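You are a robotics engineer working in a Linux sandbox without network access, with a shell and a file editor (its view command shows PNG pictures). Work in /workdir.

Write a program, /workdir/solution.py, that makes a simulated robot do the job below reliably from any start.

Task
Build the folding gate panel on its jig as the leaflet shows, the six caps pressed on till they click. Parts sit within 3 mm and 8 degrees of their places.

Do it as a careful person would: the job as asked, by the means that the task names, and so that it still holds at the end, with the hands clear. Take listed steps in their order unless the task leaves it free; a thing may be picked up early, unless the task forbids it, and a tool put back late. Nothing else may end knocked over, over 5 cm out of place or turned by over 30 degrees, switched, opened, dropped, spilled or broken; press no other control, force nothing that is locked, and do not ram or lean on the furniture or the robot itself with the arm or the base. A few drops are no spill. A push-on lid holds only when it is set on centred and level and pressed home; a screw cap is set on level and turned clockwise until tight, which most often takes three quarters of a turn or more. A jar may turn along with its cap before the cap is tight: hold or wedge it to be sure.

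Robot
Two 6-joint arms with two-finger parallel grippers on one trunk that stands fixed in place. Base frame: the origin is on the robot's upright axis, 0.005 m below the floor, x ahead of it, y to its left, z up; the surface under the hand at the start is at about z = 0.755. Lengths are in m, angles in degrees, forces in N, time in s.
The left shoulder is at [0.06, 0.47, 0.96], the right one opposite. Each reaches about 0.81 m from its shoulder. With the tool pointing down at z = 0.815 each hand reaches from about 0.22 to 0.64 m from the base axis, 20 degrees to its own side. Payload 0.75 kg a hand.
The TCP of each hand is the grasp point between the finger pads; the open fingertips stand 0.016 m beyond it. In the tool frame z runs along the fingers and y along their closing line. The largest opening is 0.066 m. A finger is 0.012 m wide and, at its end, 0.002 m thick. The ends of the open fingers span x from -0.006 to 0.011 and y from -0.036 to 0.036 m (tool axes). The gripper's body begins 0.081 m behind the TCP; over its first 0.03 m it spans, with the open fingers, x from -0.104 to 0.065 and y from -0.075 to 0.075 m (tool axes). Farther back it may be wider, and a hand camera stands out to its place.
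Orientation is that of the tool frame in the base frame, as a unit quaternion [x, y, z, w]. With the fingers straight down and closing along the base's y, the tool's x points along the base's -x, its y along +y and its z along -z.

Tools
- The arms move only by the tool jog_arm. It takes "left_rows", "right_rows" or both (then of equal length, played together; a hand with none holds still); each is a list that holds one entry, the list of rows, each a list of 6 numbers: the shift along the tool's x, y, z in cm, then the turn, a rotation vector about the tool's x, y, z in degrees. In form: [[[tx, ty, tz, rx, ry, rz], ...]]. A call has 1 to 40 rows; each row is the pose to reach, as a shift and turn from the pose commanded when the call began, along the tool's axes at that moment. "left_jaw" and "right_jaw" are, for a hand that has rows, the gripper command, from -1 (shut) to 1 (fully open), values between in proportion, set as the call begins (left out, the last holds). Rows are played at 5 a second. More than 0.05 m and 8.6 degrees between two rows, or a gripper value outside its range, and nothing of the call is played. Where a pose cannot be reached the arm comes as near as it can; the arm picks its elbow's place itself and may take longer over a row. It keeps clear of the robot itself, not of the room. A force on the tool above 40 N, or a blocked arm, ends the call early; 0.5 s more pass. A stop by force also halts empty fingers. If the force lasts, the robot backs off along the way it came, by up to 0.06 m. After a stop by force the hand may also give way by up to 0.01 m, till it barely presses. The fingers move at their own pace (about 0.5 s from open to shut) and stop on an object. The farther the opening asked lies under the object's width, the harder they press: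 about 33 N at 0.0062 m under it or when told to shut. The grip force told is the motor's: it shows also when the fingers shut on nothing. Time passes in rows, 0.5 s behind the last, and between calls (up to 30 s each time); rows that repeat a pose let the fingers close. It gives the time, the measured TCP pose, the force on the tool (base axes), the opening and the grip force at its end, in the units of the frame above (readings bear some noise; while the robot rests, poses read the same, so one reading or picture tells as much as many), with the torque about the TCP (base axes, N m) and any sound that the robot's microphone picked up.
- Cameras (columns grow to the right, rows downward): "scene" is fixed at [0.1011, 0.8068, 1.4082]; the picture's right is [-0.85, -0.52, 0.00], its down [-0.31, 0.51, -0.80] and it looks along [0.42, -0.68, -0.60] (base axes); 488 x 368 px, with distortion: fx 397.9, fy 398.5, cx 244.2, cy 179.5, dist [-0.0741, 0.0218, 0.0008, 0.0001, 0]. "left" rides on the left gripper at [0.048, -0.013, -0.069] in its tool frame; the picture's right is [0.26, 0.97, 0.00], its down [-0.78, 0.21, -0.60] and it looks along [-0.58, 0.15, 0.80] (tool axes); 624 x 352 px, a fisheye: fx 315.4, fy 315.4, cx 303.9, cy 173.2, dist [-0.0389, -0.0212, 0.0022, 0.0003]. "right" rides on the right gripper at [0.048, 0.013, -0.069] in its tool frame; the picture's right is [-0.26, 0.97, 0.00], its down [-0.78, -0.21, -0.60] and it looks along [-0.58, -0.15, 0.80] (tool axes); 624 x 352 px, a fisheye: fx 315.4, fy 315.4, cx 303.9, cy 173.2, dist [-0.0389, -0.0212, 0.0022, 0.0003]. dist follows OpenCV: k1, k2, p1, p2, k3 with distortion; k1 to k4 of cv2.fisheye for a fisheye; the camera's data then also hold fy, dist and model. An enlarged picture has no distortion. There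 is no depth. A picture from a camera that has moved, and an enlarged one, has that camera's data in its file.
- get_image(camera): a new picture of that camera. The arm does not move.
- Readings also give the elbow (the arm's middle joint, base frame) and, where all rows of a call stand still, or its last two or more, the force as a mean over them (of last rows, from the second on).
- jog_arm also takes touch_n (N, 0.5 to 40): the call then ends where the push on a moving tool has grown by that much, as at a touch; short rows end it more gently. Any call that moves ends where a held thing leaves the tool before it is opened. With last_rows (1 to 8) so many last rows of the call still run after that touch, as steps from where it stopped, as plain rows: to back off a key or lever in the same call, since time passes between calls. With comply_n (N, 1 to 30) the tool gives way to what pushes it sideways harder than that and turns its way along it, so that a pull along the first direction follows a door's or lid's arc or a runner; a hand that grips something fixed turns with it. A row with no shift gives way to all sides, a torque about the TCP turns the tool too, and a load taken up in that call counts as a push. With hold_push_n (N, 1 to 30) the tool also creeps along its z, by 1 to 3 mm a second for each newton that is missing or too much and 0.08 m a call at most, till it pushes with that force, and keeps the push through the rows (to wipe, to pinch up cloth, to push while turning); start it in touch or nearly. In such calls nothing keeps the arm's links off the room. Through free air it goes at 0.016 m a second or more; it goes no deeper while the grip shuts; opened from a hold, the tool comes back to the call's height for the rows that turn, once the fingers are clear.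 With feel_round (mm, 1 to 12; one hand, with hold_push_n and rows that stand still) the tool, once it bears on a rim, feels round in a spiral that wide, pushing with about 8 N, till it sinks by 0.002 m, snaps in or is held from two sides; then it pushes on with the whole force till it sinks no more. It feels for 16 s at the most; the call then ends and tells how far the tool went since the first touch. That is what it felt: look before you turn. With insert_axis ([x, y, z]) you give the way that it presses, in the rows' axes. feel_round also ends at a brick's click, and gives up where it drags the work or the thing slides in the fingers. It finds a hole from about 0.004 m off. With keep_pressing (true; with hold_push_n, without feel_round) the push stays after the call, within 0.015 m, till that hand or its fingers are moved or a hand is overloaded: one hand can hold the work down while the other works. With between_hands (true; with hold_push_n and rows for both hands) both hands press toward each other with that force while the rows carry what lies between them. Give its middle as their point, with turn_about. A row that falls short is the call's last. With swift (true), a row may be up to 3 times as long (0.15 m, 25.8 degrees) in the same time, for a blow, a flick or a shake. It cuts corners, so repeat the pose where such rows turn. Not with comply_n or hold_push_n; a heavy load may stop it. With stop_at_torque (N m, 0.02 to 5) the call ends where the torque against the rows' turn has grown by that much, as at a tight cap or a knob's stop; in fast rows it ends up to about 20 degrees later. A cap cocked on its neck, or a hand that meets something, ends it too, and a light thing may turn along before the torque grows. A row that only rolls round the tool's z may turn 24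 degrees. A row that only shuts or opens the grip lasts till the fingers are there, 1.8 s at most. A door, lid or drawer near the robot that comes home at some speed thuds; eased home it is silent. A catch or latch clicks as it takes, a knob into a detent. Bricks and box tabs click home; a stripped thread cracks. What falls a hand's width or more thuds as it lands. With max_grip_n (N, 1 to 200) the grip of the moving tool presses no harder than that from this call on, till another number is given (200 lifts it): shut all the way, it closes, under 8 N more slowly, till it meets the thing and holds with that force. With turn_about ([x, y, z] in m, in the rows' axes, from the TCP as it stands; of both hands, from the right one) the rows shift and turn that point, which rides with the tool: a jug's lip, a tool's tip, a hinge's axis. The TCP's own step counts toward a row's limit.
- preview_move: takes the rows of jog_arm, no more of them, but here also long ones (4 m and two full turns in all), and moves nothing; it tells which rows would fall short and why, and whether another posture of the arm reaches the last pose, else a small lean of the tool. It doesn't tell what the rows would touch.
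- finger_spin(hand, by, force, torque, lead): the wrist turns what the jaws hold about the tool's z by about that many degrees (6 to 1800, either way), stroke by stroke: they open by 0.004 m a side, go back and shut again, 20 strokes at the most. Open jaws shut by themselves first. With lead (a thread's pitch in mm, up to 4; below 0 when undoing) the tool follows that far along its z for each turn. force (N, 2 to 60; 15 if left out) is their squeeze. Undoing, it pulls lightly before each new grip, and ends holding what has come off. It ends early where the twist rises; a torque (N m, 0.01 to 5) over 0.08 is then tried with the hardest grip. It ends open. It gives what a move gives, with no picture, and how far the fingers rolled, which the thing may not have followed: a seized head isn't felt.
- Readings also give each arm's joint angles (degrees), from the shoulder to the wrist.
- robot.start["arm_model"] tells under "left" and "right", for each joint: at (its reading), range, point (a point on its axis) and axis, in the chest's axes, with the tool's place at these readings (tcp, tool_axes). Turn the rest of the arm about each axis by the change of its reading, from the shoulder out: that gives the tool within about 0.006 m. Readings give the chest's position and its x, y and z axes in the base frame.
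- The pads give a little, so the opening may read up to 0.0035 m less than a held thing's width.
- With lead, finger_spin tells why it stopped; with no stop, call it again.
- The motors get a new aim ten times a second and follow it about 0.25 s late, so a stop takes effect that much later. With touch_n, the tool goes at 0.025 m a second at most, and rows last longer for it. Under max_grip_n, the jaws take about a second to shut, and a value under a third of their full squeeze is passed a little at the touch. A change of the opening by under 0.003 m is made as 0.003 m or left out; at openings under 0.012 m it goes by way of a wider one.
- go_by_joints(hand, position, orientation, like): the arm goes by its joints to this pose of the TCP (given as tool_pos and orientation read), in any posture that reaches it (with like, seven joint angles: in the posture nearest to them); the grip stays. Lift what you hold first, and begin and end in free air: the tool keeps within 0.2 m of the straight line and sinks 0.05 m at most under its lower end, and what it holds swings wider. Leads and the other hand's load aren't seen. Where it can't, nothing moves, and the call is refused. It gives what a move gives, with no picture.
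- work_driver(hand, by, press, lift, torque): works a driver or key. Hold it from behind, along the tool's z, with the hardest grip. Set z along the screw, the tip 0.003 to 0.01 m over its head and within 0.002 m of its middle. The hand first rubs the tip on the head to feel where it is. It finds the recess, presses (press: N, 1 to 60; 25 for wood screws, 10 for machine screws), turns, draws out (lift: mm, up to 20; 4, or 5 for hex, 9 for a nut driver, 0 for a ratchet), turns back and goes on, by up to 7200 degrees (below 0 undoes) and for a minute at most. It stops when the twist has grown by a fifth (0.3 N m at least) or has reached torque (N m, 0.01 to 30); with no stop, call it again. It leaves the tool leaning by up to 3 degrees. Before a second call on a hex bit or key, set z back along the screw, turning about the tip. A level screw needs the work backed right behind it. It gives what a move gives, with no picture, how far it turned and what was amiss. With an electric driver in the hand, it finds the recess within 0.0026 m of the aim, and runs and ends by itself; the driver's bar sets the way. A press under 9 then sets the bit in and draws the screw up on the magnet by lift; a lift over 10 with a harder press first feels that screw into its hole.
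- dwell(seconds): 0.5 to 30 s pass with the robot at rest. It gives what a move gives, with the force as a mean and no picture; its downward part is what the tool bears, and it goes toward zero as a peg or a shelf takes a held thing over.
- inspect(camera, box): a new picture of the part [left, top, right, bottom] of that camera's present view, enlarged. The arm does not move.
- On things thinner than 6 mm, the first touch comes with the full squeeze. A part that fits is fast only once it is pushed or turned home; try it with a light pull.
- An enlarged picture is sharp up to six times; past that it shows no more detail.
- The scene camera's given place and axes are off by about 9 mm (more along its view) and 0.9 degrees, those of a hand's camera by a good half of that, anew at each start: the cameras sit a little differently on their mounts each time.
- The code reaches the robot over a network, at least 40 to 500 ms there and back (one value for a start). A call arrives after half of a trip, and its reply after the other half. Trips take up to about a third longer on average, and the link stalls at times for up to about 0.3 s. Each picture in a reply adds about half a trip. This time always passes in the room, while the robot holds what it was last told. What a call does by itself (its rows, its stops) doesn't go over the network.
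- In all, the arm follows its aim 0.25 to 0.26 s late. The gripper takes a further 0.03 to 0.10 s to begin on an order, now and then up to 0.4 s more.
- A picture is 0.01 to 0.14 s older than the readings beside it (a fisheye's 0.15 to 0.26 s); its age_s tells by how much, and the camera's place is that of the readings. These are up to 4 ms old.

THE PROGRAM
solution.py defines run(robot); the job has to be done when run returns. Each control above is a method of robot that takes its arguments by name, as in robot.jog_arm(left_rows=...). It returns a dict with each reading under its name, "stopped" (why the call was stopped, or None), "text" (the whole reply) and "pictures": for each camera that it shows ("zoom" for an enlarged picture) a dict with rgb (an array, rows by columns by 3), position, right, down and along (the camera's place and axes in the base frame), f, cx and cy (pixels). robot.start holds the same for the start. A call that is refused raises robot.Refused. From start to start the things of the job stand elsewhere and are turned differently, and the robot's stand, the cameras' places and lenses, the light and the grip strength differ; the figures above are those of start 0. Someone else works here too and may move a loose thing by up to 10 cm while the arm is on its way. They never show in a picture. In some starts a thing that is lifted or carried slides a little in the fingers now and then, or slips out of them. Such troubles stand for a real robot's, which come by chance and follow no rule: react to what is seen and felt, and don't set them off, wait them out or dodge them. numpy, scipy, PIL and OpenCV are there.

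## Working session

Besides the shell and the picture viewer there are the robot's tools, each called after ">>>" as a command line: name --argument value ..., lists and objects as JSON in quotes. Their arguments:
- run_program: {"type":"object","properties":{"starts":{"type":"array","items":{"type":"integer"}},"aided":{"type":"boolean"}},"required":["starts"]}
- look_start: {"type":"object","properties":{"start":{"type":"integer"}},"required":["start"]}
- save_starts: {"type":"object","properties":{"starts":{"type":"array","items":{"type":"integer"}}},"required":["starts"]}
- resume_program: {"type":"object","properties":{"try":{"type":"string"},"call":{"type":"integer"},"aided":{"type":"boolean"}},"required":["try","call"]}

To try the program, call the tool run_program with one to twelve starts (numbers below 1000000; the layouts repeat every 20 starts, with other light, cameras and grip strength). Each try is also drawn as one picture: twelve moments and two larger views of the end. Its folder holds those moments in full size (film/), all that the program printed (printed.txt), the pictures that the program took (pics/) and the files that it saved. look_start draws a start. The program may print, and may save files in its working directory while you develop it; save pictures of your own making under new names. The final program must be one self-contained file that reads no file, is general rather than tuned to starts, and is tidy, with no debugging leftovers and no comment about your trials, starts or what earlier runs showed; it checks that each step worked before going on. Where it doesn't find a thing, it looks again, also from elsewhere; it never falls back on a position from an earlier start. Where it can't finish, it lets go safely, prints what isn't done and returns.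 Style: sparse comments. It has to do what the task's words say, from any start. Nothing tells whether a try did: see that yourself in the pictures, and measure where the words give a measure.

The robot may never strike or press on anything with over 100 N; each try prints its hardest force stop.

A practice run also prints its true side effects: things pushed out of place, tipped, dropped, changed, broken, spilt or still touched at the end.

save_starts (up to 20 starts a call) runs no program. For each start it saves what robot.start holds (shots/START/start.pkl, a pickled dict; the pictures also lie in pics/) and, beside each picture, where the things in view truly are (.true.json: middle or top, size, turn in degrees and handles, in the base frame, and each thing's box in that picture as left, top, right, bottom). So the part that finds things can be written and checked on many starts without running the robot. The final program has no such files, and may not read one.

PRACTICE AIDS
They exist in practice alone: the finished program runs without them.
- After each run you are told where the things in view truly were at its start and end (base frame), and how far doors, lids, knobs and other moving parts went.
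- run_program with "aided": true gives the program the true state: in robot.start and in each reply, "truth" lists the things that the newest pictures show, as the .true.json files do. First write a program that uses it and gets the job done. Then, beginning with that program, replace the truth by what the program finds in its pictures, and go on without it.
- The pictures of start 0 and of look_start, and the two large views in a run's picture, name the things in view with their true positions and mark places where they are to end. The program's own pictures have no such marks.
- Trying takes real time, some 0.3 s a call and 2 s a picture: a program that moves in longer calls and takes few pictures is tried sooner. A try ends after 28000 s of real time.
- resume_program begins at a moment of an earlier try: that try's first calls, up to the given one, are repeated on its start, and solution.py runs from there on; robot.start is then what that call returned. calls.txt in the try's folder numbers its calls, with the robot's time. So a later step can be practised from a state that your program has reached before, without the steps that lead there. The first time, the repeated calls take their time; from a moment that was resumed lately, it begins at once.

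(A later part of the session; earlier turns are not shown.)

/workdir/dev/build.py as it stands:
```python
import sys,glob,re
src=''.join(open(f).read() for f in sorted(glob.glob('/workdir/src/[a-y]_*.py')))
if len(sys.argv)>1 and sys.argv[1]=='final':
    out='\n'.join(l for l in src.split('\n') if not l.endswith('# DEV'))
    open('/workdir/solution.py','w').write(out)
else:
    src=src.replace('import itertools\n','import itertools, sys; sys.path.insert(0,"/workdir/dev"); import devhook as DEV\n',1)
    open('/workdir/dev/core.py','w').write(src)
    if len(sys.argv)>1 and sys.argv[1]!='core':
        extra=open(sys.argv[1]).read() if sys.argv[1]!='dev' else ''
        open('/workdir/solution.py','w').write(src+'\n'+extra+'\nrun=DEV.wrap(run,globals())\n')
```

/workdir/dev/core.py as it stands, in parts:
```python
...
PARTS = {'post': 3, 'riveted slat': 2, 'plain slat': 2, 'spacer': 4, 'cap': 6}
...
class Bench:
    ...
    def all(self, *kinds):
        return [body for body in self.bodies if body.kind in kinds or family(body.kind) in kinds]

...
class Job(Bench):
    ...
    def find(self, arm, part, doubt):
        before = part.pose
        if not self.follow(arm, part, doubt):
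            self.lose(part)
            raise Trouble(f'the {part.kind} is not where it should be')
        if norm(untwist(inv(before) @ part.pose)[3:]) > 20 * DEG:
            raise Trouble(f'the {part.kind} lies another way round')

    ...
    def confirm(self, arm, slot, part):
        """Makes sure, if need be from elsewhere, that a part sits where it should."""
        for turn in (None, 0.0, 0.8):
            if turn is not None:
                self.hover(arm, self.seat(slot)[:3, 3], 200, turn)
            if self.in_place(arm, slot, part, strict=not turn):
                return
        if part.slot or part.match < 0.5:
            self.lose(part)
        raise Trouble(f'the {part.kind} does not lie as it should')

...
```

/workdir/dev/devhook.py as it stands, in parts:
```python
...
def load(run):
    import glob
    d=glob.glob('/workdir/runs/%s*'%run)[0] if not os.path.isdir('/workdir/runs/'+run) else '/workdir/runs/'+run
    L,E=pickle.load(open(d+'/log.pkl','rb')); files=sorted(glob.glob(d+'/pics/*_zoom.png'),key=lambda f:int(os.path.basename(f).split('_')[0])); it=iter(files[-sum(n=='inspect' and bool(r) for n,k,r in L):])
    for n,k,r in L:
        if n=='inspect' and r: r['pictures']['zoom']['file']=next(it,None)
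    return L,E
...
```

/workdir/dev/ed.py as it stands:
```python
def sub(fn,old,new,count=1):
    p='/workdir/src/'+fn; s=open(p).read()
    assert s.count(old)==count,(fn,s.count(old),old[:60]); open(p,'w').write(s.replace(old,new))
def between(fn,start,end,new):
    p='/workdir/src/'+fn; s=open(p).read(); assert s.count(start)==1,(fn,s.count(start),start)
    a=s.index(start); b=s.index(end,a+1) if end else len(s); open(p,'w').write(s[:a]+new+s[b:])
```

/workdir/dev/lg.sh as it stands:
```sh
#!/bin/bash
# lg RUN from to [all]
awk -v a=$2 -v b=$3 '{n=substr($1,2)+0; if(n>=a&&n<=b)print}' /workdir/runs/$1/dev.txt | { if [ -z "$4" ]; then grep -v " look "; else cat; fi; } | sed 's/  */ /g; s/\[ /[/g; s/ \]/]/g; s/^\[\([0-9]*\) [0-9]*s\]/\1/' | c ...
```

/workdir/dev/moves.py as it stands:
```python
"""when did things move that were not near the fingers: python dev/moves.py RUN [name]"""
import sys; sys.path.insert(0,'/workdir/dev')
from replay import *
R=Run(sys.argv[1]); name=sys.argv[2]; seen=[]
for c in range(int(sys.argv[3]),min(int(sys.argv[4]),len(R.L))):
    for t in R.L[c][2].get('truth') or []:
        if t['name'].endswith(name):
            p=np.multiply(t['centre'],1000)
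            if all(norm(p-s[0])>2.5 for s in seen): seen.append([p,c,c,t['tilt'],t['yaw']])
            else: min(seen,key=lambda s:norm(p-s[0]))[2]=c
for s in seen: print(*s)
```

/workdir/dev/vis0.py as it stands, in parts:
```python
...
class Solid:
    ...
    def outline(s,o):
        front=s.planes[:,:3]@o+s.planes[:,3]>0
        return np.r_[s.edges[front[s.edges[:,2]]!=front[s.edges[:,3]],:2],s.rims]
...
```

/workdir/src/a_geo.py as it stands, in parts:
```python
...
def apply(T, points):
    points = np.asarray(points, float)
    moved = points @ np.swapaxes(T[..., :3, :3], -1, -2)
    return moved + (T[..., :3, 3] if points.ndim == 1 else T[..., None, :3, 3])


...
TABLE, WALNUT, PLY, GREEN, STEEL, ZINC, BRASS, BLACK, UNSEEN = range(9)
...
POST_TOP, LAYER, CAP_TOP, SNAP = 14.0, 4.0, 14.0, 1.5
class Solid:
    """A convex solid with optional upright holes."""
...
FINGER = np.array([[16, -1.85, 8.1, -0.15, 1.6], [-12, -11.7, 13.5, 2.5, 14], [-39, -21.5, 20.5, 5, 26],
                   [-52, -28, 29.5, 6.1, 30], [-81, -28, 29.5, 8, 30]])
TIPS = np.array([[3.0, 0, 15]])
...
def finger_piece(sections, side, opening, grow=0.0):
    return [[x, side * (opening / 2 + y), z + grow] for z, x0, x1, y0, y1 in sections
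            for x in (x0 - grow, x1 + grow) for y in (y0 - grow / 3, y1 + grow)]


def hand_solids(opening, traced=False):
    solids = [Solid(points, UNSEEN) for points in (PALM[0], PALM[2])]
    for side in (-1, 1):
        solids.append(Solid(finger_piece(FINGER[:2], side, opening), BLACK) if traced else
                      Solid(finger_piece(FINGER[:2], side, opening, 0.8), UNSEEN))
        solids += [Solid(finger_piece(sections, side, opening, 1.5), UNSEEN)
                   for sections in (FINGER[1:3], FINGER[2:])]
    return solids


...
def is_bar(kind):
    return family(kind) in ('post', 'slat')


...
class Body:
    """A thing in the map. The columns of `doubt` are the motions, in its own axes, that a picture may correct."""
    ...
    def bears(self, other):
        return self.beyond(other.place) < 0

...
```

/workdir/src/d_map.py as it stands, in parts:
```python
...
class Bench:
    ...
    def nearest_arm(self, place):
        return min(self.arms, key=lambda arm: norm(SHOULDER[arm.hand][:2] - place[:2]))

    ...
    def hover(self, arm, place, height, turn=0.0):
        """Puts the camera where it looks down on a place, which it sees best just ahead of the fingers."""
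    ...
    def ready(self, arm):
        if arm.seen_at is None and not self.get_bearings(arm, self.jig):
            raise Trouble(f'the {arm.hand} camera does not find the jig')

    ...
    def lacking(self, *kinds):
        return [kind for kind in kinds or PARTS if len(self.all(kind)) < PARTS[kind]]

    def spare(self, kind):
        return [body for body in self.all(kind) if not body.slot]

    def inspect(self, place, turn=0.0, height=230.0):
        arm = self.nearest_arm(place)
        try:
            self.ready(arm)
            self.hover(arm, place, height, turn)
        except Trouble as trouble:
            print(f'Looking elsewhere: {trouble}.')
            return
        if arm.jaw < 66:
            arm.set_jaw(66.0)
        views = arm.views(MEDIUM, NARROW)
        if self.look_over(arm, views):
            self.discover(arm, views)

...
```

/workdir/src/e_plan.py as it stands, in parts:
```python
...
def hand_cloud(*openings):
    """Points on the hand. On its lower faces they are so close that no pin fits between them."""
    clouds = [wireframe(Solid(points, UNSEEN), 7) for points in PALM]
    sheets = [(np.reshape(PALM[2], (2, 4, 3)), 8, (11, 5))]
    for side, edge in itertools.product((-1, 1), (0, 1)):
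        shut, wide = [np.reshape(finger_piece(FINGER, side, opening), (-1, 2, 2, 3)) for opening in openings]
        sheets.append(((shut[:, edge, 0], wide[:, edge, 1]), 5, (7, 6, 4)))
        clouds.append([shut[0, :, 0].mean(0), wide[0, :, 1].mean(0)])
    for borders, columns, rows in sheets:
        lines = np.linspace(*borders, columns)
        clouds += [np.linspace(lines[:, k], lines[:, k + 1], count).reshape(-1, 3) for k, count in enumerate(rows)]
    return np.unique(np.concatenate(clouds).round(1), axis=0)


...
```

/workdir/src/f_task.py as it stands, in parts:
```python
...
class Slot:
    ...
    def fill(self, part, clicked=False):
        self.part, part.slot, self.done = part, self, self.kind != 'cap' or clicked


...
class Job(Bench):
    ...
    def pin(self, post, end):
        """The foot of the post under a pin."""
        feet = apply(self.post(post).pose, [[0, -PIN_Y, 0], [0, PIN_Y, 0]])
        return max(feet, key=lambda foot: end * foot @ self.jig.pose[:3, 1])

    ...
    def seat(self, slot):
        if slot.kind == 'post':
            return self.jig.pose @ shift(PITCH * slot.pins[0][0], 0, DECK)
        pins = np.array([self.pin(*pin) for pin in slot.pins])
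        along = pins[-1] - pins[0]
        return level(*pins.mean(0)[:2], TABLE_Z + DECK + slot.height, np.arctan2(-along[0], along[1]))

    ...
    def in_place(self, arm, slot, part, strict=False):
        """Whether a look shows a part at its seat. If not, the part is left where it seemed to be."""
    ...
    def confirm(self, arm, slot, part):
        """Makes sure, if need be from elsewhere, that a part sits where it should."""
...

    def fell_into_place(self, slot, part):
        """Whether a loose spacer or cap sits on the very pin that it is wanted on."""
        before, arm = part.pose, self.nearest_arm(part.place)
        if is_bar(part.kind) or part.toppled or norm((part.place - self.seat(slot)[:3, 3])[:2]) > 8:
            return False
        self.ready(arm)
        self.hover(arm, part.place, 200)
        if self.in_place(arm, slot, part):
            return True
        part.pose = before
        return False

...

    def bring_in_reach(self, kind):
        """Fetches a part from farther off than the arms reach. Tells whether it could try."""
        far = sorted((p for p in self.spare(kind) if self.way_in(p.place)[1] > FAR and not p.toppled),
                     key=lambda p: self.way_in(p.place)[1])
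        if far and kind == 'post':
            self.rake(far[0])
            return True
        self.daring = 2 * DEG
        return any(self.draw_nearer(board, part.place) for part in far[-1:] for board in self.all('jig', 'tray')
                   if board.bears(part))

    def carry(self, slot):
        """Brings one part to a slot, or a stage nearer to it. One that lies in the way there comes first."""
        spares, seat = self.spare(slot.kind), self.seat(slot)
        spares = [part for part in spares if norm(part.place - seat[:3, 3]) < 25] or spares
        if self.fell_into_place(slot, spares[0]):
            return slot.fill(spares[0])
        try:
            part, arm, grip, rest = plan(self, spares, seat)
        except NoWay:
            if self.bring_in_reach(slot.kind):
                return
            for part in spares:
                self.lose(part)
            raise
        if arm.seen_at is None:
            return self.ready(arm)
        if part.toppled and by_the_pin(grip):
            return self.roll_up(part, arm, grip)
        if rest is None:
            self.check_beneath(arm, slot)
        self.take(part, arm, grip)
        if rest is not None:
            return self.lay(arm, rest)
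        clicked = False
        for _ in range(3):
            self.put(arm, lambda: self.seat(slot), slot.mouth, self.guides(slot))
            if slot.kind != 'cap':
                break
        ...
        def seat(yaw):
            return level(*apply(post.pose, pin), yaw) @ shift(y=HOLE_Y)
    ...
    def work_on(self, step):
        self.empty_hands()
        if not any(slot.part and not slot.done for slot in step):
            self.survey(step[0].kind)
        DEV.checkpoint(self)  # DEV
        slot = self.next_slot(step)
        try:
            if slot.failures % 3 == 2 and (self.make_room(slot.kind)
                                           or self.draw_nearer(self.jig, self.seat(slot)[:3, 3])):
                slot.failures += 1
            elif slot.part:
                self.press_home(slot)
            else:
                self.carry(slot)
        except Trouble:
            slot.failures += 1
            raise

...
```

View /tmp/l.png

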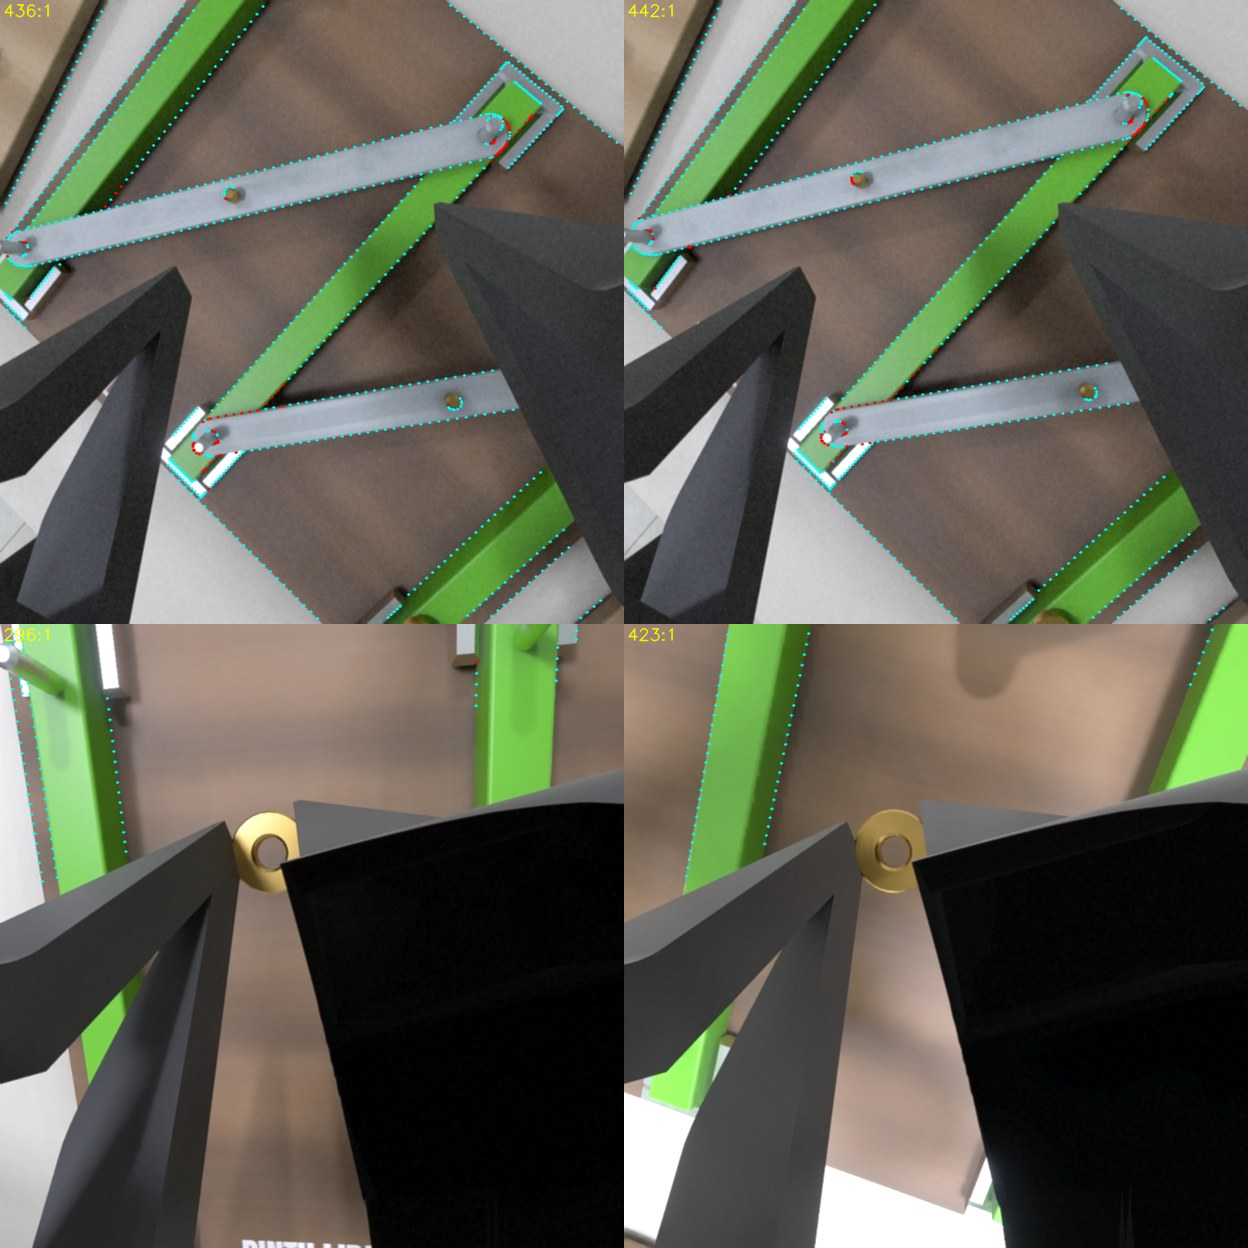

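```bash
cd /workdir && cat > /tmp/t4.py <<'E'
import sys; sys.path.insert(0,'/workdir/dev')
from replay import *
import glob,pickle,os
out=[]
for d in sorted(glob.glob('runs/04[146]_*')+glob.glob('runs/035_*')):
    if not os.path.exists(d+'/log.pkl'): continue
    L,E=pickle.load(open(d+'/log.pkl','rb'))
    got=set()
    for c,n,k in E:
        if n=='look' and k['hand'] not in got and any(b[2] and b[0] in('spacer','cap') for b in k['bodies']) and os.path.exists(d+'/fit/%04d.jpg'%c):
            got.add(k['hand']); p=L[c][2]['pictures']['zoom']
            out.append((d,c,k['hand'],k['mount'],k['opening'],p['f'],p['cx'],p['cy']))
pickle.dump(out,open('/tmp/corner.pkl','wb'))
for o in sorted(out,key=lambda o:o[3][0,3]): print(o[0],o[1],o[2],o[3][:3,3],round(o[4],1))
E
python /tmp/t4.py | awk 'NR<14 || NR%8==0'
```

```text
runs/046_start30015 296 right [ 34.65  18.03 -66.13] 14.8
runs/041_start18 180 left [ 37.12 -10.97 -65.53] 15.5
runs/046_start30015 268 left [ 37.77 -16.67 -63.95] 15.4
runs/046_start40005 182 right [ 37.79  10.4  -62.65] 15.5
runs/035_start20005 188 left [ 39.34 -10.4  -69.32] 15.7
runs/046_start40009 553 right [ 41.99  12.71 -66.42] 15.4
runs/041_start5004 400 right [ 42.19  10.18 -56.92] 15.6
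runs/044_start30011 467 right [ 42.4   13.51 -69.17] 15.0
runs/041_start14 210 right [ 42.73  11.37 -62.4 ] 14.8
runs/044_start30003 242 left [ 42.93 -10.08 -64.51] 15.9
runs/044_start30012 198 right [ 43.01  14.06 -70.93] 14.9
runs/041_start5001 246 right [ 43.27   8.3  -68.58] 15.4
runs/035_start20003 526 right [ 43.46   9.34 -67.23] 15.6
runs/046_start40007 180 left [ 43.61  -6.21 -71.66] 14.8
runs/041_start14 243 left [ 45.59  -9.3  -61.47] 15.5
runs/035_start20004 203 right [ 46.88  13.06 -77.28] 15.6
runs/041_start5012 140 right [ 47.56  11.85 -66.46] 15.8
runs/035_start20001 253 right [ 49.03  19.42 -80.28] 14.8
runs/044_start30010 487 right [ 50.36  12.31 -76.66] 14.9
runs/041_start16 197 left [ 50.88 -14.84 -73.43] 15.3
runs/035_start20007 506 right [ 53.31  10.92 -59.1 ] 15.5
```

```bash
cd /workdir && cat > /tmp/t5.py <<'E'
import sys; sys.path.insert(0,'/workdir/dev')
from replay import *
import pickle
out=sorted(pickle.load(open('/tmp/corner.pkl','rb')),key=lambda o:o[3][0,3])
ims=[]
for i in (0,1,2,3,6,8,39,63):
    d,c,hand,M,w,f,cx,cy=out[i]
    im=cv2.imread(d+'/fit/%04d.jpg'%c)[:,-624:].copy()
    im=(255*(im/255.)**.7).astype(np.uint8)
    for s in hand_solids(w)[2:]:
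        a,b=s.outline(M[:3,3])
        for p,q in zip(apply(inv(M),a),apply(inv(M),b)):
            P=np.linspace(p,q,400); P=P[P[:,2]>1]
            for u in P[:,:2]/P[:,2:]*f+[cx,cy]:
                if (u>0).all() and (u<623).all(): im[int(u[1]),int(u[0])]=(0,0,255)
    cv2.putText(im,str(M[:3,3].round()),(3,116),0,.7,(0,255,255),2)
    ims.append(im[90:490,112:512])
cv2.imwrite('/tmp/l.png',np.vstack([np.hstack(ims[:4]),np.hstack(ims[4:])])); print('ok')
E
python /tmp/t5.py
```

```text
ok
```

View /tmp/l.png

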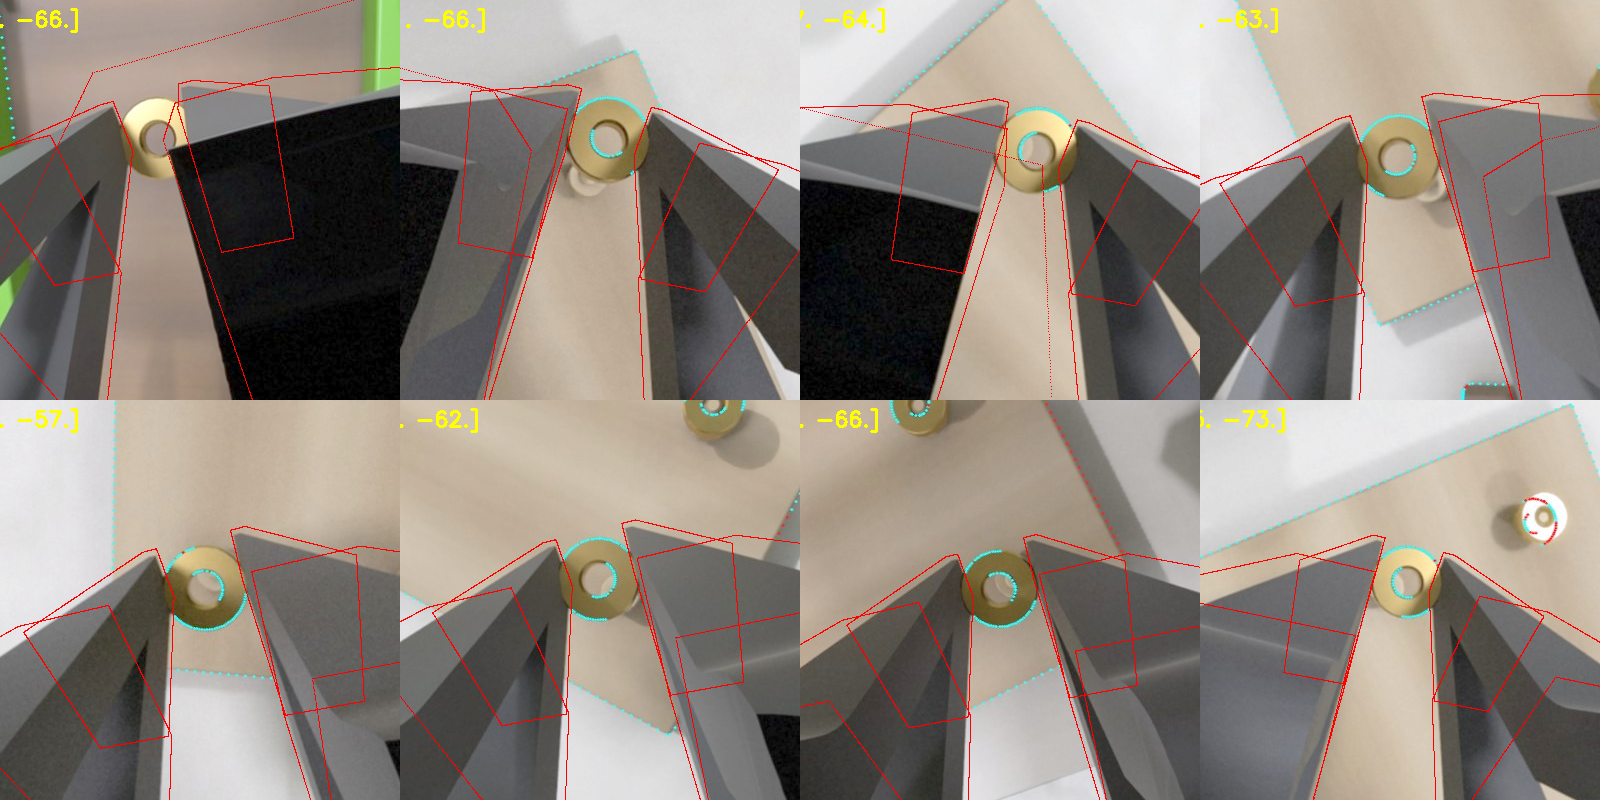

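```bash
cd /workdir && cat > /tmp/t6.py <<'E'
import sys; sys.path.insert(0,'/workdir/dev')
from replay import *
import pickle
from scipy.optimize import least_squares
out=sorted(pickle.load(open('/tmp/corner.pkl','rb')),key=lambda o:o[3][0,3])
for obs in ({0:(280,241),1:(188,253),2:(292,301),3:(429,303),8:(412,363),39:(420,368),63:(247,355)},):
    def res(p):
        r=[]
        for i,u in obs.items():
            d,c,hand,M,w,f,cx,cy=out[i]; s=np.sign(M[1,3])
            P=apply(inv(M),[p[0],s*(w/2+p[1]),p[2]]); r+=list(P[:2]/P[2]*f+[cx,cy]-u)
        return r
    s=least_squares(res,[29,7,-52]); print(s.x,np.round(s.fun))
E
python /tmp/t6.py
```

```text
[ 23.6    6.13 -43.59] [  6.   4.  19.   5.   6.   2.   9. -11.  13.   1.  -2.   5.   2.  -6.]
```

```bash
cd /workdir && cat > /tmp/e5.py <<'E'
import sys; sys.path.insert(0,'/workdir/dev')
from ed import *
sub('a_geo.py','[-52, -28, 29.5, 6.1, 30], [-81, -28, 29.5, 8, 30]])','[-44, -24.5, 23.7, 6.1, 30], [-81, -28, 24, 12, 30]])')
sub('a_geo.py','''        solids += [Solid(finger_piece(sections, side, opening, 1.5), UNSEEN)
                   for sections in (FINGER[1:3], FINGER[2:])]''','''        solids += [Solid(finger_piece(sections, side, opening, grow), UNSEEN)
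                   for sections, grow in ((FINGER[1:3], 1.5), (FINGER[2:], 0.6))]''')
sub('e_plan.py','5, (7, 6, 4)))','5, (7, 6, 2, 6)))')
between('f_task.py','    def fell_into_place','    def bring_in_reach','''    def fell_into_place(self, slot):
        """Fills a slot with a loose or lost spacer or cap if a look shows it on that very pin. Tells whether it did."""
        if is_bar(slot.kind) or slot.part:
            return False
        part = Body(slot.kind, self.seat(slot))
        loose = [p for p in self.spare(slot.kind) if not p.toppled and norm((p.place - part.place)[:2]) < 8]
        if loose or slot.failures and self.lacking(slot.kind):
            arm = self.watch(part.place)
            bodies, self.bodies = self.bodies, [body for body in self.bodies if body not in loose] + [part]
            if self.in_place(arm, slot, part):
                slot.fill(part)
            else:
                self.bodies = bodies
        return bool(slot.part)

    def check_beneath(self, slot):
        """Makes sure that a spacer is still there before it is covered."""
        for below in itertools.chain(*self.steps):
            if below.kind == 'spacer' and below.pins[0] in slot.pins and below.height + LAYER == slot.height:
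                self.confirm(self.watch(below.part.place, -0.4), below, below.part)

''')
sub('f_task.py','''        if self.fell_into_place(slot, spares[0]):
            return slot.fill(spares[0])
''','')
sub('f_task.py','self.check_beneath(arm, slot)','self.check_beneath(slot)')
sub('f_task.py','''        if not any(slot.part and not slot.done for slot in step):
''','''        if any(self.fell_into_place(slot) for slot in step):
            return
        if not any(slot.part and not slot.done for slot in step):
''')
sub('f_task.py','''            else:
                self.carry(slot)
''','''            elif not self.fell_into_place(slot):
                self.carry(slot)
''')
between('d_map.py','    def inspect(self','        except Trouble as trouble:\n            print(f\'Looking','''    def watch(self, place, turn=0.0, height=200.0):
        """Brings the nearest arm's camera over a place, and gives that arm."""
        arm = self.nearest_arm(place)
        self.ready(arm)
        self.hover(arm, place, height, turn)
        return arm

    def inspect(self, place, turn=0.0, height=230.0):
        try:
            arm = self.watch(place, turn, height)
''')
E
python /tmp/e5.py && python dev/build.py dev && python dev/undef.py solution.py && python /tmp/t5.py; grep -h " PUT " runs/04[146]*/dev.txt | sed 's/.*\///; s/ .*//' | sort -n | head -30 | tr '\n' ' '
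```

```text
unused [] []
ok
8 8 8 8 8 8 8 8 8 8 8 8 8 8 8 8 8 9 9 9 9 9 9 9 10 10 10 10 10 10 
```

View /tmp/l.png

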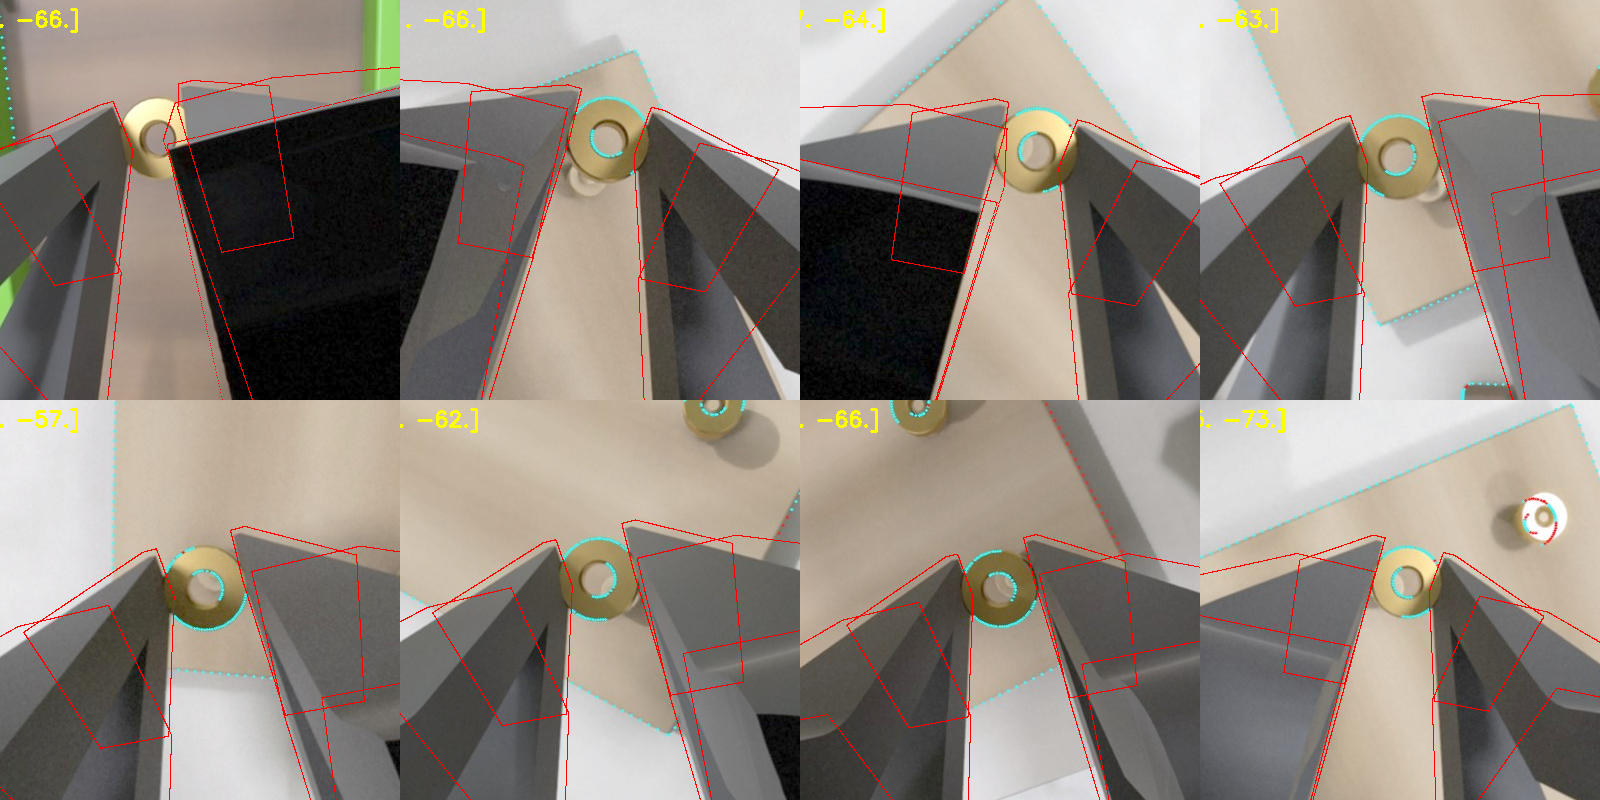

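```bash
cd /workdir && grep " PUT " runs/04[146]*/dev.txt | awk '{split($5,a,"/"); if (a[2]<25) print}' | cut -c1-110 | sed 's/runs.//; s/.dev.txt//' | head -70; grep -h " PUT " runs/04[146]*/dev.txt | wc -l
```

```text
044_start30003:[447 923s] PUT 0.60 0.46/10 col 0.23 [-0.15 -0.02]
044_start30010:[368 659s] PUT 0.60 0.46/10 col 0.00 [-0.11  0.09]
044_start30012:[362 735s] PUT 0.73 0.46/11 col 0.00 [-0.25 -0.05]
044_start30013:[379 740s] PUT 0.44 0.31/9 col 0.00 [-0.22  0.05]
044_start30013:[382 743s] PUT 0.50 0.37/8 col 0.00 [-0.25  0.04]
044_start30013:[385 745s] PUT 0.40 0.31/10 col 0.00 [-0.27  0.04]
044_start30013:[400 776s] PUT 0.50 0.37/8 col 0.00 [-0.15  0.02]
044_start30013:[403 779s] PUT 0.50 0.37/8 col 0.00 [-0.25  0.05]
044_start30013:[406 781s] PUT 0.50 0.46/10 col 0.00 [-0.36  0.13]
044_start30013:[420 810s] PUT 0.50 0.46/10 col 0.00 [-0.17  0.1 ]
044_start30013:[423 813s] PUT 0.50 0.37/8 col 0.00 [-0.25  0.03]
044_start30013:[426 816s] PUT 0.50 0.37/8 col 0.00 [-0.26  0.05]
044_start30013:[485 931s] PUT 0.50 0.46/10 col 0.00 [-0.22  0.1 ]
044_start30013:[488 934s] PUT 0.50 0.46/10 col 0.00 [-0.29  0.14]
044_start30013:[491 936s] PUT 0.50 0.46/10 col 0.00 [-0.33  0.14]
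044_start30013:[505 965s] PUT 0.50 0.37/8 col 0.00 [-0.25  0.01]
044_start30013:[508 968s] PUT 0.40 0.40/10 col 0.00 [-0.26  0.  ]
044_start30013:[511 970s] PUT 0.50 0.37/8 col 0.00 [-0.24  0.05]
044_start30013:[525 999s] PUT 0.50 0.37/8 col 0.00 [-0.16  0.02]
044_start30013:[528 1002s] PUT 0.50 0.46/10 col 0.00 [-0.31  0.15]
044_start30013:[531 1004s] PUT 0.50 0.37/8 col 0.00 [-0.25  0.03]
044_start30013:[545 1034s] PUT 0.50 0.37/8 col 0.00 [-0.2   0.02]
044_start30013:[548 1036s] PUT 0.44 0.31/9 col 0.00 [-0.26  0.06]
044_start30013:[551 1039s] PUT 0.50 0.37/8 col 0.00 [-0.29  0.04]
044_start30013:[565 1068s] PUT 0.50 0.37/8 col 0.00 [-0.19  0.01]
044_start30013:[568 1070s] PUT 0.44 0.31/9 col 0.00 [-0.22  0.04]
044_start30013:[571 1073s] PUT 0.44 0.31/9 col 0.00 [-0.26  0.05]
044_start30013:[585 1102s] PUT 0.44 0.31/9 col 0.00 [-0.1   0.04]
044_start30013:[588 1105s] PUT 0.40 0.31/10 col 0.00 [-0.25  0.04]
044_start30013:[591 1107s] PUT 0.50 0.37/8 col 0.00 [-0.27  0.03]
044_start30013:[605 1136s] PUT 0.50 0.37/8 col 0.00 [-0.19  0.01]
044_start30013:[608 1139s] PUT 0.50 0.37/8 col 0.00 [-0.26  0.05]
044_start30013:[611 1142s] PUT 0.50 0.37/8 col 0.00 [-0.23  0.04]
044_start30013:[625 1171s] PUT 0.50 0.46/10 col 0.00 [-0.2  0.1]
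044_start30013:[628 1174s] PUT 0.50 0.46/10 col 0.00 [-0.33  0.14]
044_start30013:[631 1176s] PUT 0.50 0.37/8 col 0.00 [-0.24  0.07]
044_start30013:[645 1205s] PUT 0.56 0.37/9 col 0.00 [-0.28  0.07]
046_start40019:[436 921s] PUT 0.55 0.46/11 col 0.00 [-0.04  0.07]
046_start40019:[439 924s] PUT 0.55 0.46/11 col 0.00 [-0.14  0.09]
046_start40019:[442 927s] PUT 0.40 0.31/10 col 0.00 [-0.12  0.05]
046_start40019:[492 1025s] PUT 0.30 0.20/10 col 0.00 [0. 0.]
046_start40019:[495 1028s] PUT 0.30 0.37/10 col 0.00 [0. 0.]
046_start40019:[498 1031s] PUT 0.36 0.40/11 col 0.00 [0.08 0.15]
046_start40019:[513 1061s] PUT 0.56 0.53/9 col 0.00 [0.05 0.18]
649
```

```bash
cd /workdir && for r in runs/04[46]_*; do echo "$(basename $r): $(grep TROUBLE $r/dev.txt | sed 's/^.\([0-9]*\) [0-9]*s. TROUBLE /\1 /; s/the //; s/is not where it should be/notwhere/; s/does not lie as it should/notlie/; s/lies another way round/otherway/' | uniq -f1 | head -12 | cut -c1-45 | tr '\n' ';')"; done; bash dev/lg.sh 046_start30015 50 68 all | cut -c1-130;  python dev/moves.py 046_start30015 post 50 70
```

```text
044_start30000: 162 post does not go on;176 post notwhere;212 right arm cannot reach there;227 post notwhere;797 cap notwhere;
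044_start30001: 643 cap notwhere;
044_start30002: 727 cap notwhere;
044_start30003: 32 post slipped out;
044_start30004: 564 cap notwhere;
044_start30010: 845 no arm can bring a cap to its place;
044_start30011: 
044_start30012: 
044_start30013: 385 spacer notlie;912 cap otherway;1007 cap notwhere;1098 cap otherway;1223 cap notwhere;
044_start30015: 14 stopped in row 9 (right hand): force on th;
044_start30017: 73 post slipped out;845 cap otherway;845 no arm can bring a cap to its place;877 cap otherway;
044_start30018: 586 spacer notlie;625 spacer notwhere;
046_start30004: 
046_start30015: 68 post notlie;296 spacer is not to be made out in the finge;
046_start30017: 842 cap otherway;
046_start40001: 522 cap notwhere;
046_start40005: 128 post notwhere;
046_start40006: 40 fingers do not get round the post;112 post notwhere;
046_start40007: 579 cap notwhere;
046_start40008: 174 spacer notwhere;684 cap notwhere;698 cap otherway;
046_start40009: 696 cap notwhere;
046_start40014: 
046_start40016: 102 fingers do not get round the post;135 post notwhere;
046_start40019: 73 post slipped out;385 riveted slat slipped out;442 spacer notlie;749 no spare spacer is to be seen;
51 look l reach 3 match 446/488 jig 0.97 0.91 cam [0.16 -0.39 0.12 -0.06 -0.03 -0.04]
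51 load 0.87 0.60/127 w 15.1 [0.06 0.37 -0.11 -0.29 -0.09 -0.01]
52 SETTLED [0.26 -0.27 -0.12 0.4 -0.23 -1.23] play 0.06
53 DOWN 4.7 [-0.4 0.19 0.1 0.23 0.35 -0.91] push -0.49
54 DOWN 1.0 [-0.36 0.41 -0.14 0.02 0.51 -1.03] push -0.13
56 look l reach 3 match 332/364 jig 0.92 0.88 cam [0.36 -0.18 -0.44 -0.08 -0.05 0.04]
56 retry 0.77 0.54 0.8 0.59 0 [-0.03 0.09 -0.16]
56 load 0.77 0.54/123 w 15.1 [0.05 0.07 -0.16 0.07 -0.08 -0.01]
56 SEEN [-0.46 0.22 -5.36 -0.3 0.27 -6.28]
61 look l reach 4 match 1023/1273 jig 0.85 0.74 cam [-0.55 0.69 0.32 0.1 0.02 -0.01]
61 PUT 0.63 0.09/246 col 1.00 [-0.66 0.22 1.93 0.21]
61 retry 0.63 0.09 0.74 0.07 1 [0.8 1.4 3.25]
65 look l reach 4 match 1157/1293 jig 0.93 0.87 cam [-0.22 0.14 -0.28 0.04 0.02 0.01]
65 PUT 0.86 0.07/207 col 1.00 [-0.64 0.02 3.76 -0.02]
65 retry 0.86 0.07 0.82 0.09 1 [-0.13 -0.05 3.25]
68 look l reach 4 match 1161/1289 jig 0.94 0.89 cam [-0.04 -0.06 -0.01 0.01 0.03 -0.03]
68 PUT 0.87 0.07/204 col 1.00 [-0.65 0.02 3.75 -0.02]
68 retry 0.87 0.07 0.85 0.08 0 [-0.19 0.24 3.25]
68 TROUBLE the post does not lie as it should
68 PLAN post left tilt 40 off -9 cost 1.33 
[473. 284. 775.] 50 69 0 -77.0
[462. 331. 775.] 50 69 0 -77.0
[538.  -3. 798.] 50 51 3 14.0
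[538.  -2. 795.] 52 52 3 14.0
[537.  -2. 791.] 53 53 3 14.0
[537.  -2. 787.] 54 56 3 14.0
[536.  -2. 782.] 57 69 4 13.0
```

```bash
cd /workdir && for a in "40001 522" "40007 579" "40009 696" "40008 684" "40008 698"; do set -- $a; echo "== $a"; bash dev/lg.sh 046_start$1 $(($2-4)) $2 all | grep -v " look " | cut -c1-120; python dev/moves.py 046_start$1 cap $(($2-30)) $(($2+2)) | awk -v a=$(($2-30)) '{ if ($(NF-3)!=a) print }'; done; for a in "40006 40" "40016 102"; do set -- $a; echo "== $a"; bash dev/lg.sh 046_start$1 $(($2-22)) $2 all | grep -v " look " | cut -c1-120; python dev/moves.py 046_start$1 post $(($2-30)) $(($2+2)); done
```

```text
== 40001 522
519 part 0.96 0.90/95 w 50.4 [0.51 -0.29 0. 0. 0. 0.]
522 retry 0.00 0.02 0.0 0.02 0 [0. 0. 0.]
522 part 0.00 0.02/136 w 28.5 [0. 0. 0. 0. 0. 0.]
522 TROUBLE the cap is not where it should be
[ 414. -780.  852.] 493 495 0 -166.0
[ 392. -788.  807.] 496 498 1 -167.0
[ 394. -790.  805.] 499 500 1 -167.0
[ 393. -790.  802.] 501 501 1 -167.0
[ 393. -789.  798.] 502 503 1 -167.0
[ 393. -789.  794.] 504 508 1 -167.0
[ 393. -789.  791.] 509 523 2 -167.0
[  54. -836.  755.] 520 523 0 -47.0
== 40007 579
576 part 1.00 0.98/89 w 50.0 [-1.5 -0.32 0. 0. 0. 0.]
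579 retry 0.00 0.02 0.0 0.02 0 [0. 0. 0.]
579 part 0.00 0.02/124 w 27.8 [0. 0. 0. 0. 0. 0.]
579 TROUBLE the cap is not where it should be
[ 550. -323.  763.] 577 580 0 30.0
== 40009 696
693 part 0.95 0.88/99 w 50.1 [-0.14 0.75 0. 0. 0. 0.]
696 retry 0.00 0.02 0.0 0.02 0 [0. 0. 0.]
696 part 0.00 0.02/147 w 28.3 [0. 0. 0. 0. 0. 0.]
696 TROUBLE the cap is not where it should be
== 40008 684
681 part 0.98 0.95/66 w 50.2 [2.08 -2.69 0. 0. 0. 0.]
684 jig 0.58 0.39 -> 0.72 0.50 [5.55 0.36 -0.08]
684 retry 0.00 0.02 0.0 0.02 0 [0. 0. 0.]
684 part 0.00 0.02/132 w 28.3 [0. 0. 0. 0. 0. 0.]
684 TROUBLE the cap is not where it should be
== 40008 698
695 PUT 0.83 0.59/48 col 0.87 [0.47 0.49]
698 retry 0.69 0.63 0.97 0.92 9 [-0.43 -0.49 0.8]
698 part 0.97 0.92/89 w 49.9 [7.42 -0.04 7.8 124.78 5.31 -124.78]
698 TROUBLE the cap lies another way round
698 PLAN shift slat tray 1.15 [-4.35 33.62 0.07] by [30. -60. 10.5]
== 40006 40
20 fingers 0.99 [6.72 1.22 0.17] [159. 156. 137.]
20 jig [(np.float64(0.91), 452), (np.float64(0.09), 459), (np.float64(0.07), 466), (np.float64(0.23), 507)]
23 retry 0.96 0.80 0.97 0.8 1 [-0.02 0. 0.]
23 PLAN post left tilt 27 off 3 cost 9.15 rest [-62.5 66.67 14.5 1.57]
26 part 0.98 0.90/286 w 49.9 [0.25 -0.05 0. 0. 0. -0.26]
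29 retry 0.93 0.71 0.93 0.71 0 [0.01 -0.01 0.]
29 part 0.93 0.71/309 w 28.1 [-0.2 0.58 0. 0. 0. 0.09]
30 TAKE miss [-1.42 0.94 10.63] push 25.08 lift 0.0
36 TAKE miss [-1.02 -2.73 5.17] push 6.33 lift 0.0
40 TAKE miss [-0.78 -3.08 4.72] push 7.96 lift 0.0
40 TROUBLE the fingers do not get round the post
[387. 376. 776.] 10 41 0 -105.0
[399. 422. 776.] 10 23 0 -105.0
[411. 468. 776.] 10 41 0 -105.0
[411. 394. 776.] 24 30 0 -105.0
[417. 392. 776.] 31 41 0 -105.0
== 40016 102
88 TAKE miss [3.54 -0.51 5.19] push 2.11 lift 0.0
102 TAKE miss [2.78 0.25 5.03] push 0.55 lift 0.0
102 TROUBLE the fingers do not get round the post
[ 690. -585.  788.] 72 103 0 -126.0
[ 799. -390.  785.] 72 103 0 -127.0
[ 828. -352.  785.] 72 103 0 -127.0
```

```bash
cd /workdir && cat dev/moves.py; cat > /tmp/t7.py <<'E'
import sys; sys.path.insert(0,'/workdir/dev')
from replay import *
import glob,pickle,os,re
for d in sorted(glob.glob('runs/04[46]_*')):
    L,E=pickle.load(open(d+'/log.pkl','rb'))
    finds={int(l.split()[0][1:]) for l in open(d+'/dev.txt') if ' part ' in l}
    out=[]
    looks={c:k for c,n,k in E if n=='look'}
    for c,k in looks.items():
        if c in finds:
            jig=Body('jig',k['bodies'][0][1])
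            for kind,pose,rides,e,m,_ in k['bodies']:
                if kind in PARTS and e>50 and m<0.3 and not jig.bears(Body(kind,pose)):
                    out.append('%d:%s %.2f/%d'%(c,kind[-4:],m,e))
    print(d[5:],len(finds),'; '.join(out))
E
python /tmp/t7.py
```

```text
"""when did things move that were not near the fingers: python dev/moves.py RUN [name]"""
import sys; sys.path.insert(0,'/workdir/dev')
from replay import *
R=Run(sys.argv[1]); name=sys.argv[2]; seen=[]
for c in range(int(sys.argv[3]),min(int(sys.argv[4]),len(R.L))):
    for t in R.L[c][2].get('truth') or []:
        if t['name'].endswith(name):
            p=np.multiply(t['centre'],1000)
            if all(norm(p-s[0])>2.5 for s in seen): seen.append([p,c,c,t['tilt'],t['yaw']])
            else: min(seen,key=lambda s:norm(p-s[0]))[2]=c
for s in seen: print(*s)
044_start30000 54 176:slat 0.15/88; 227:slat 0.20/136; 266:post 0.19/96; 333:slat 0.28/109; 337:slat 0.12/85; 528:slat 0.27/195; 797:cap 0.00/136
044_start30001 39 643:cap 0.00/140
044_start30002 45 67:slat 0.08/51; 727:cap 0.00/146
044_start30003 56 74:slat 0.00/78; 136:slat 0.06/69; 136:slat 0.10/71; 870:cap 0.04/97; 873:cap 0.12/147
044_start30004 39 68:slat 0.06/82; 68:slat 0.22/78; 68:slat 0.02/58; 116:slat 0.00/69; 564:cap 0.00/126
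044_start30010 52 52:slat 0.00/76; 58:slat 0.00/78; 58:slat 0.28/74; 303:slat 0.02/95; 325:slat 0.06/155; 331:slat 0.04/166; 334:slat 0.00/87
044_start30011 46 64:post 0.00/81; 72:slat 0.00/53
044_start30012 40 67:slat 0.02/58
044_start30013 57 53:slat 0.00/108; 59:slat 0.00/80; 59:slat 0.00/68; 317:slat 0.07/71; 338:slat 0.02/119; 344:slat 0.05/172; 347:slat 0.00/155; 876:cap 0.07/87; 879:cap 0.11/115; 915:cap 0.00/68; 915:cap 0.00/84; 918:cap 0.00/96; 1007:cap 0.00/67; 1087:cap 0.00/66; 1223:cap 0.00/97
044_start30015 0 
044_start30017 53 60:post 0.07/82; 65:slat 0.01/91; 68:slat 0.00/55; 86:slat 0.02/81; 369:slat 0.15/72
044_start30018 50 57:post 0.30/81; 62:slat 0.00/87; 62:slat 0.00/62; 247:slat 0.03/80; 268:slat 0.00/79; 268:slat 0.00/61; 356:slat 0.29/82
046_start30004 37 61:slat 0.00/64; 61:slat 0.10/51
046_start30015 71 194:slat 0.14/84; 289:slat 0.22/67; 502:slat 0.02/53; 553:slat 0.12/58; 590:slat 0.00/53
046_start30017 53 59:post 0.14/83; 64:slat 0.00/91; 67:slat 0.00/55; 128:slat 0.00/89; 131:slat 0.00/56; 307:slat 0.01/79
046_start40001 39 522:cap 0.00/136
046_start40005 38 128:post 0.00/290
046_start40006 46 26:post 0.00/260; 29:post 0.00/164; 47:post 0.00/226; 50:post 0.00/124; 72:slat 0.01/90; 77:slat 0.03/88; 112:post 0.00/269; 120:slat 0.04/54; 120:slat 0.05/57; 120:slat 0.08/53; 263:slat 0.05/61; 288:slat 0.01/138; 293:slat 0.01/124; 296:slat 0.00/94
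046_start40007 48 62:post 0.25/105; 67:slat 0.00/69; 67:slat 0.00/61; 579:cap 0.00/124
046_start40008 58 58:post 0.00/53; 63:slat 0.00/86; 66:slat 0.00/58; 174:acer 0.26/93; 414:slat 0.03/127; 684:cap 0.00/132; 718:cap 0.06/62
046_start40009 45 58:post 0.00/55; 66:slat 0.00/54; 66:slat 0.30/57; 696:cap 0.00/147
046_start40014 46 66:slat 0.00/67; 66:slat 0.00/86; 130:slat 0.07/57; 130:slat 0.00/85
046_start40016 48 147:slat 0.06/65
046_start40019 38 57:slat 0.02/110; 63:slat 0.00/65; 63:slat 0.22/72; 63:slat 0.00/56; 86:slat 0.19/70; 86:slat 0.03/150; 191:slat 0.00/57; 229:slat 0.00/53; 344:slat 0.08/63; 367:slat 0.03/119; 373:slat 0.03/187; 376:slat 0.02/172; 400:slat 0.00/164; 403:slat 0.02/90; 454:slat 0.00/79
```

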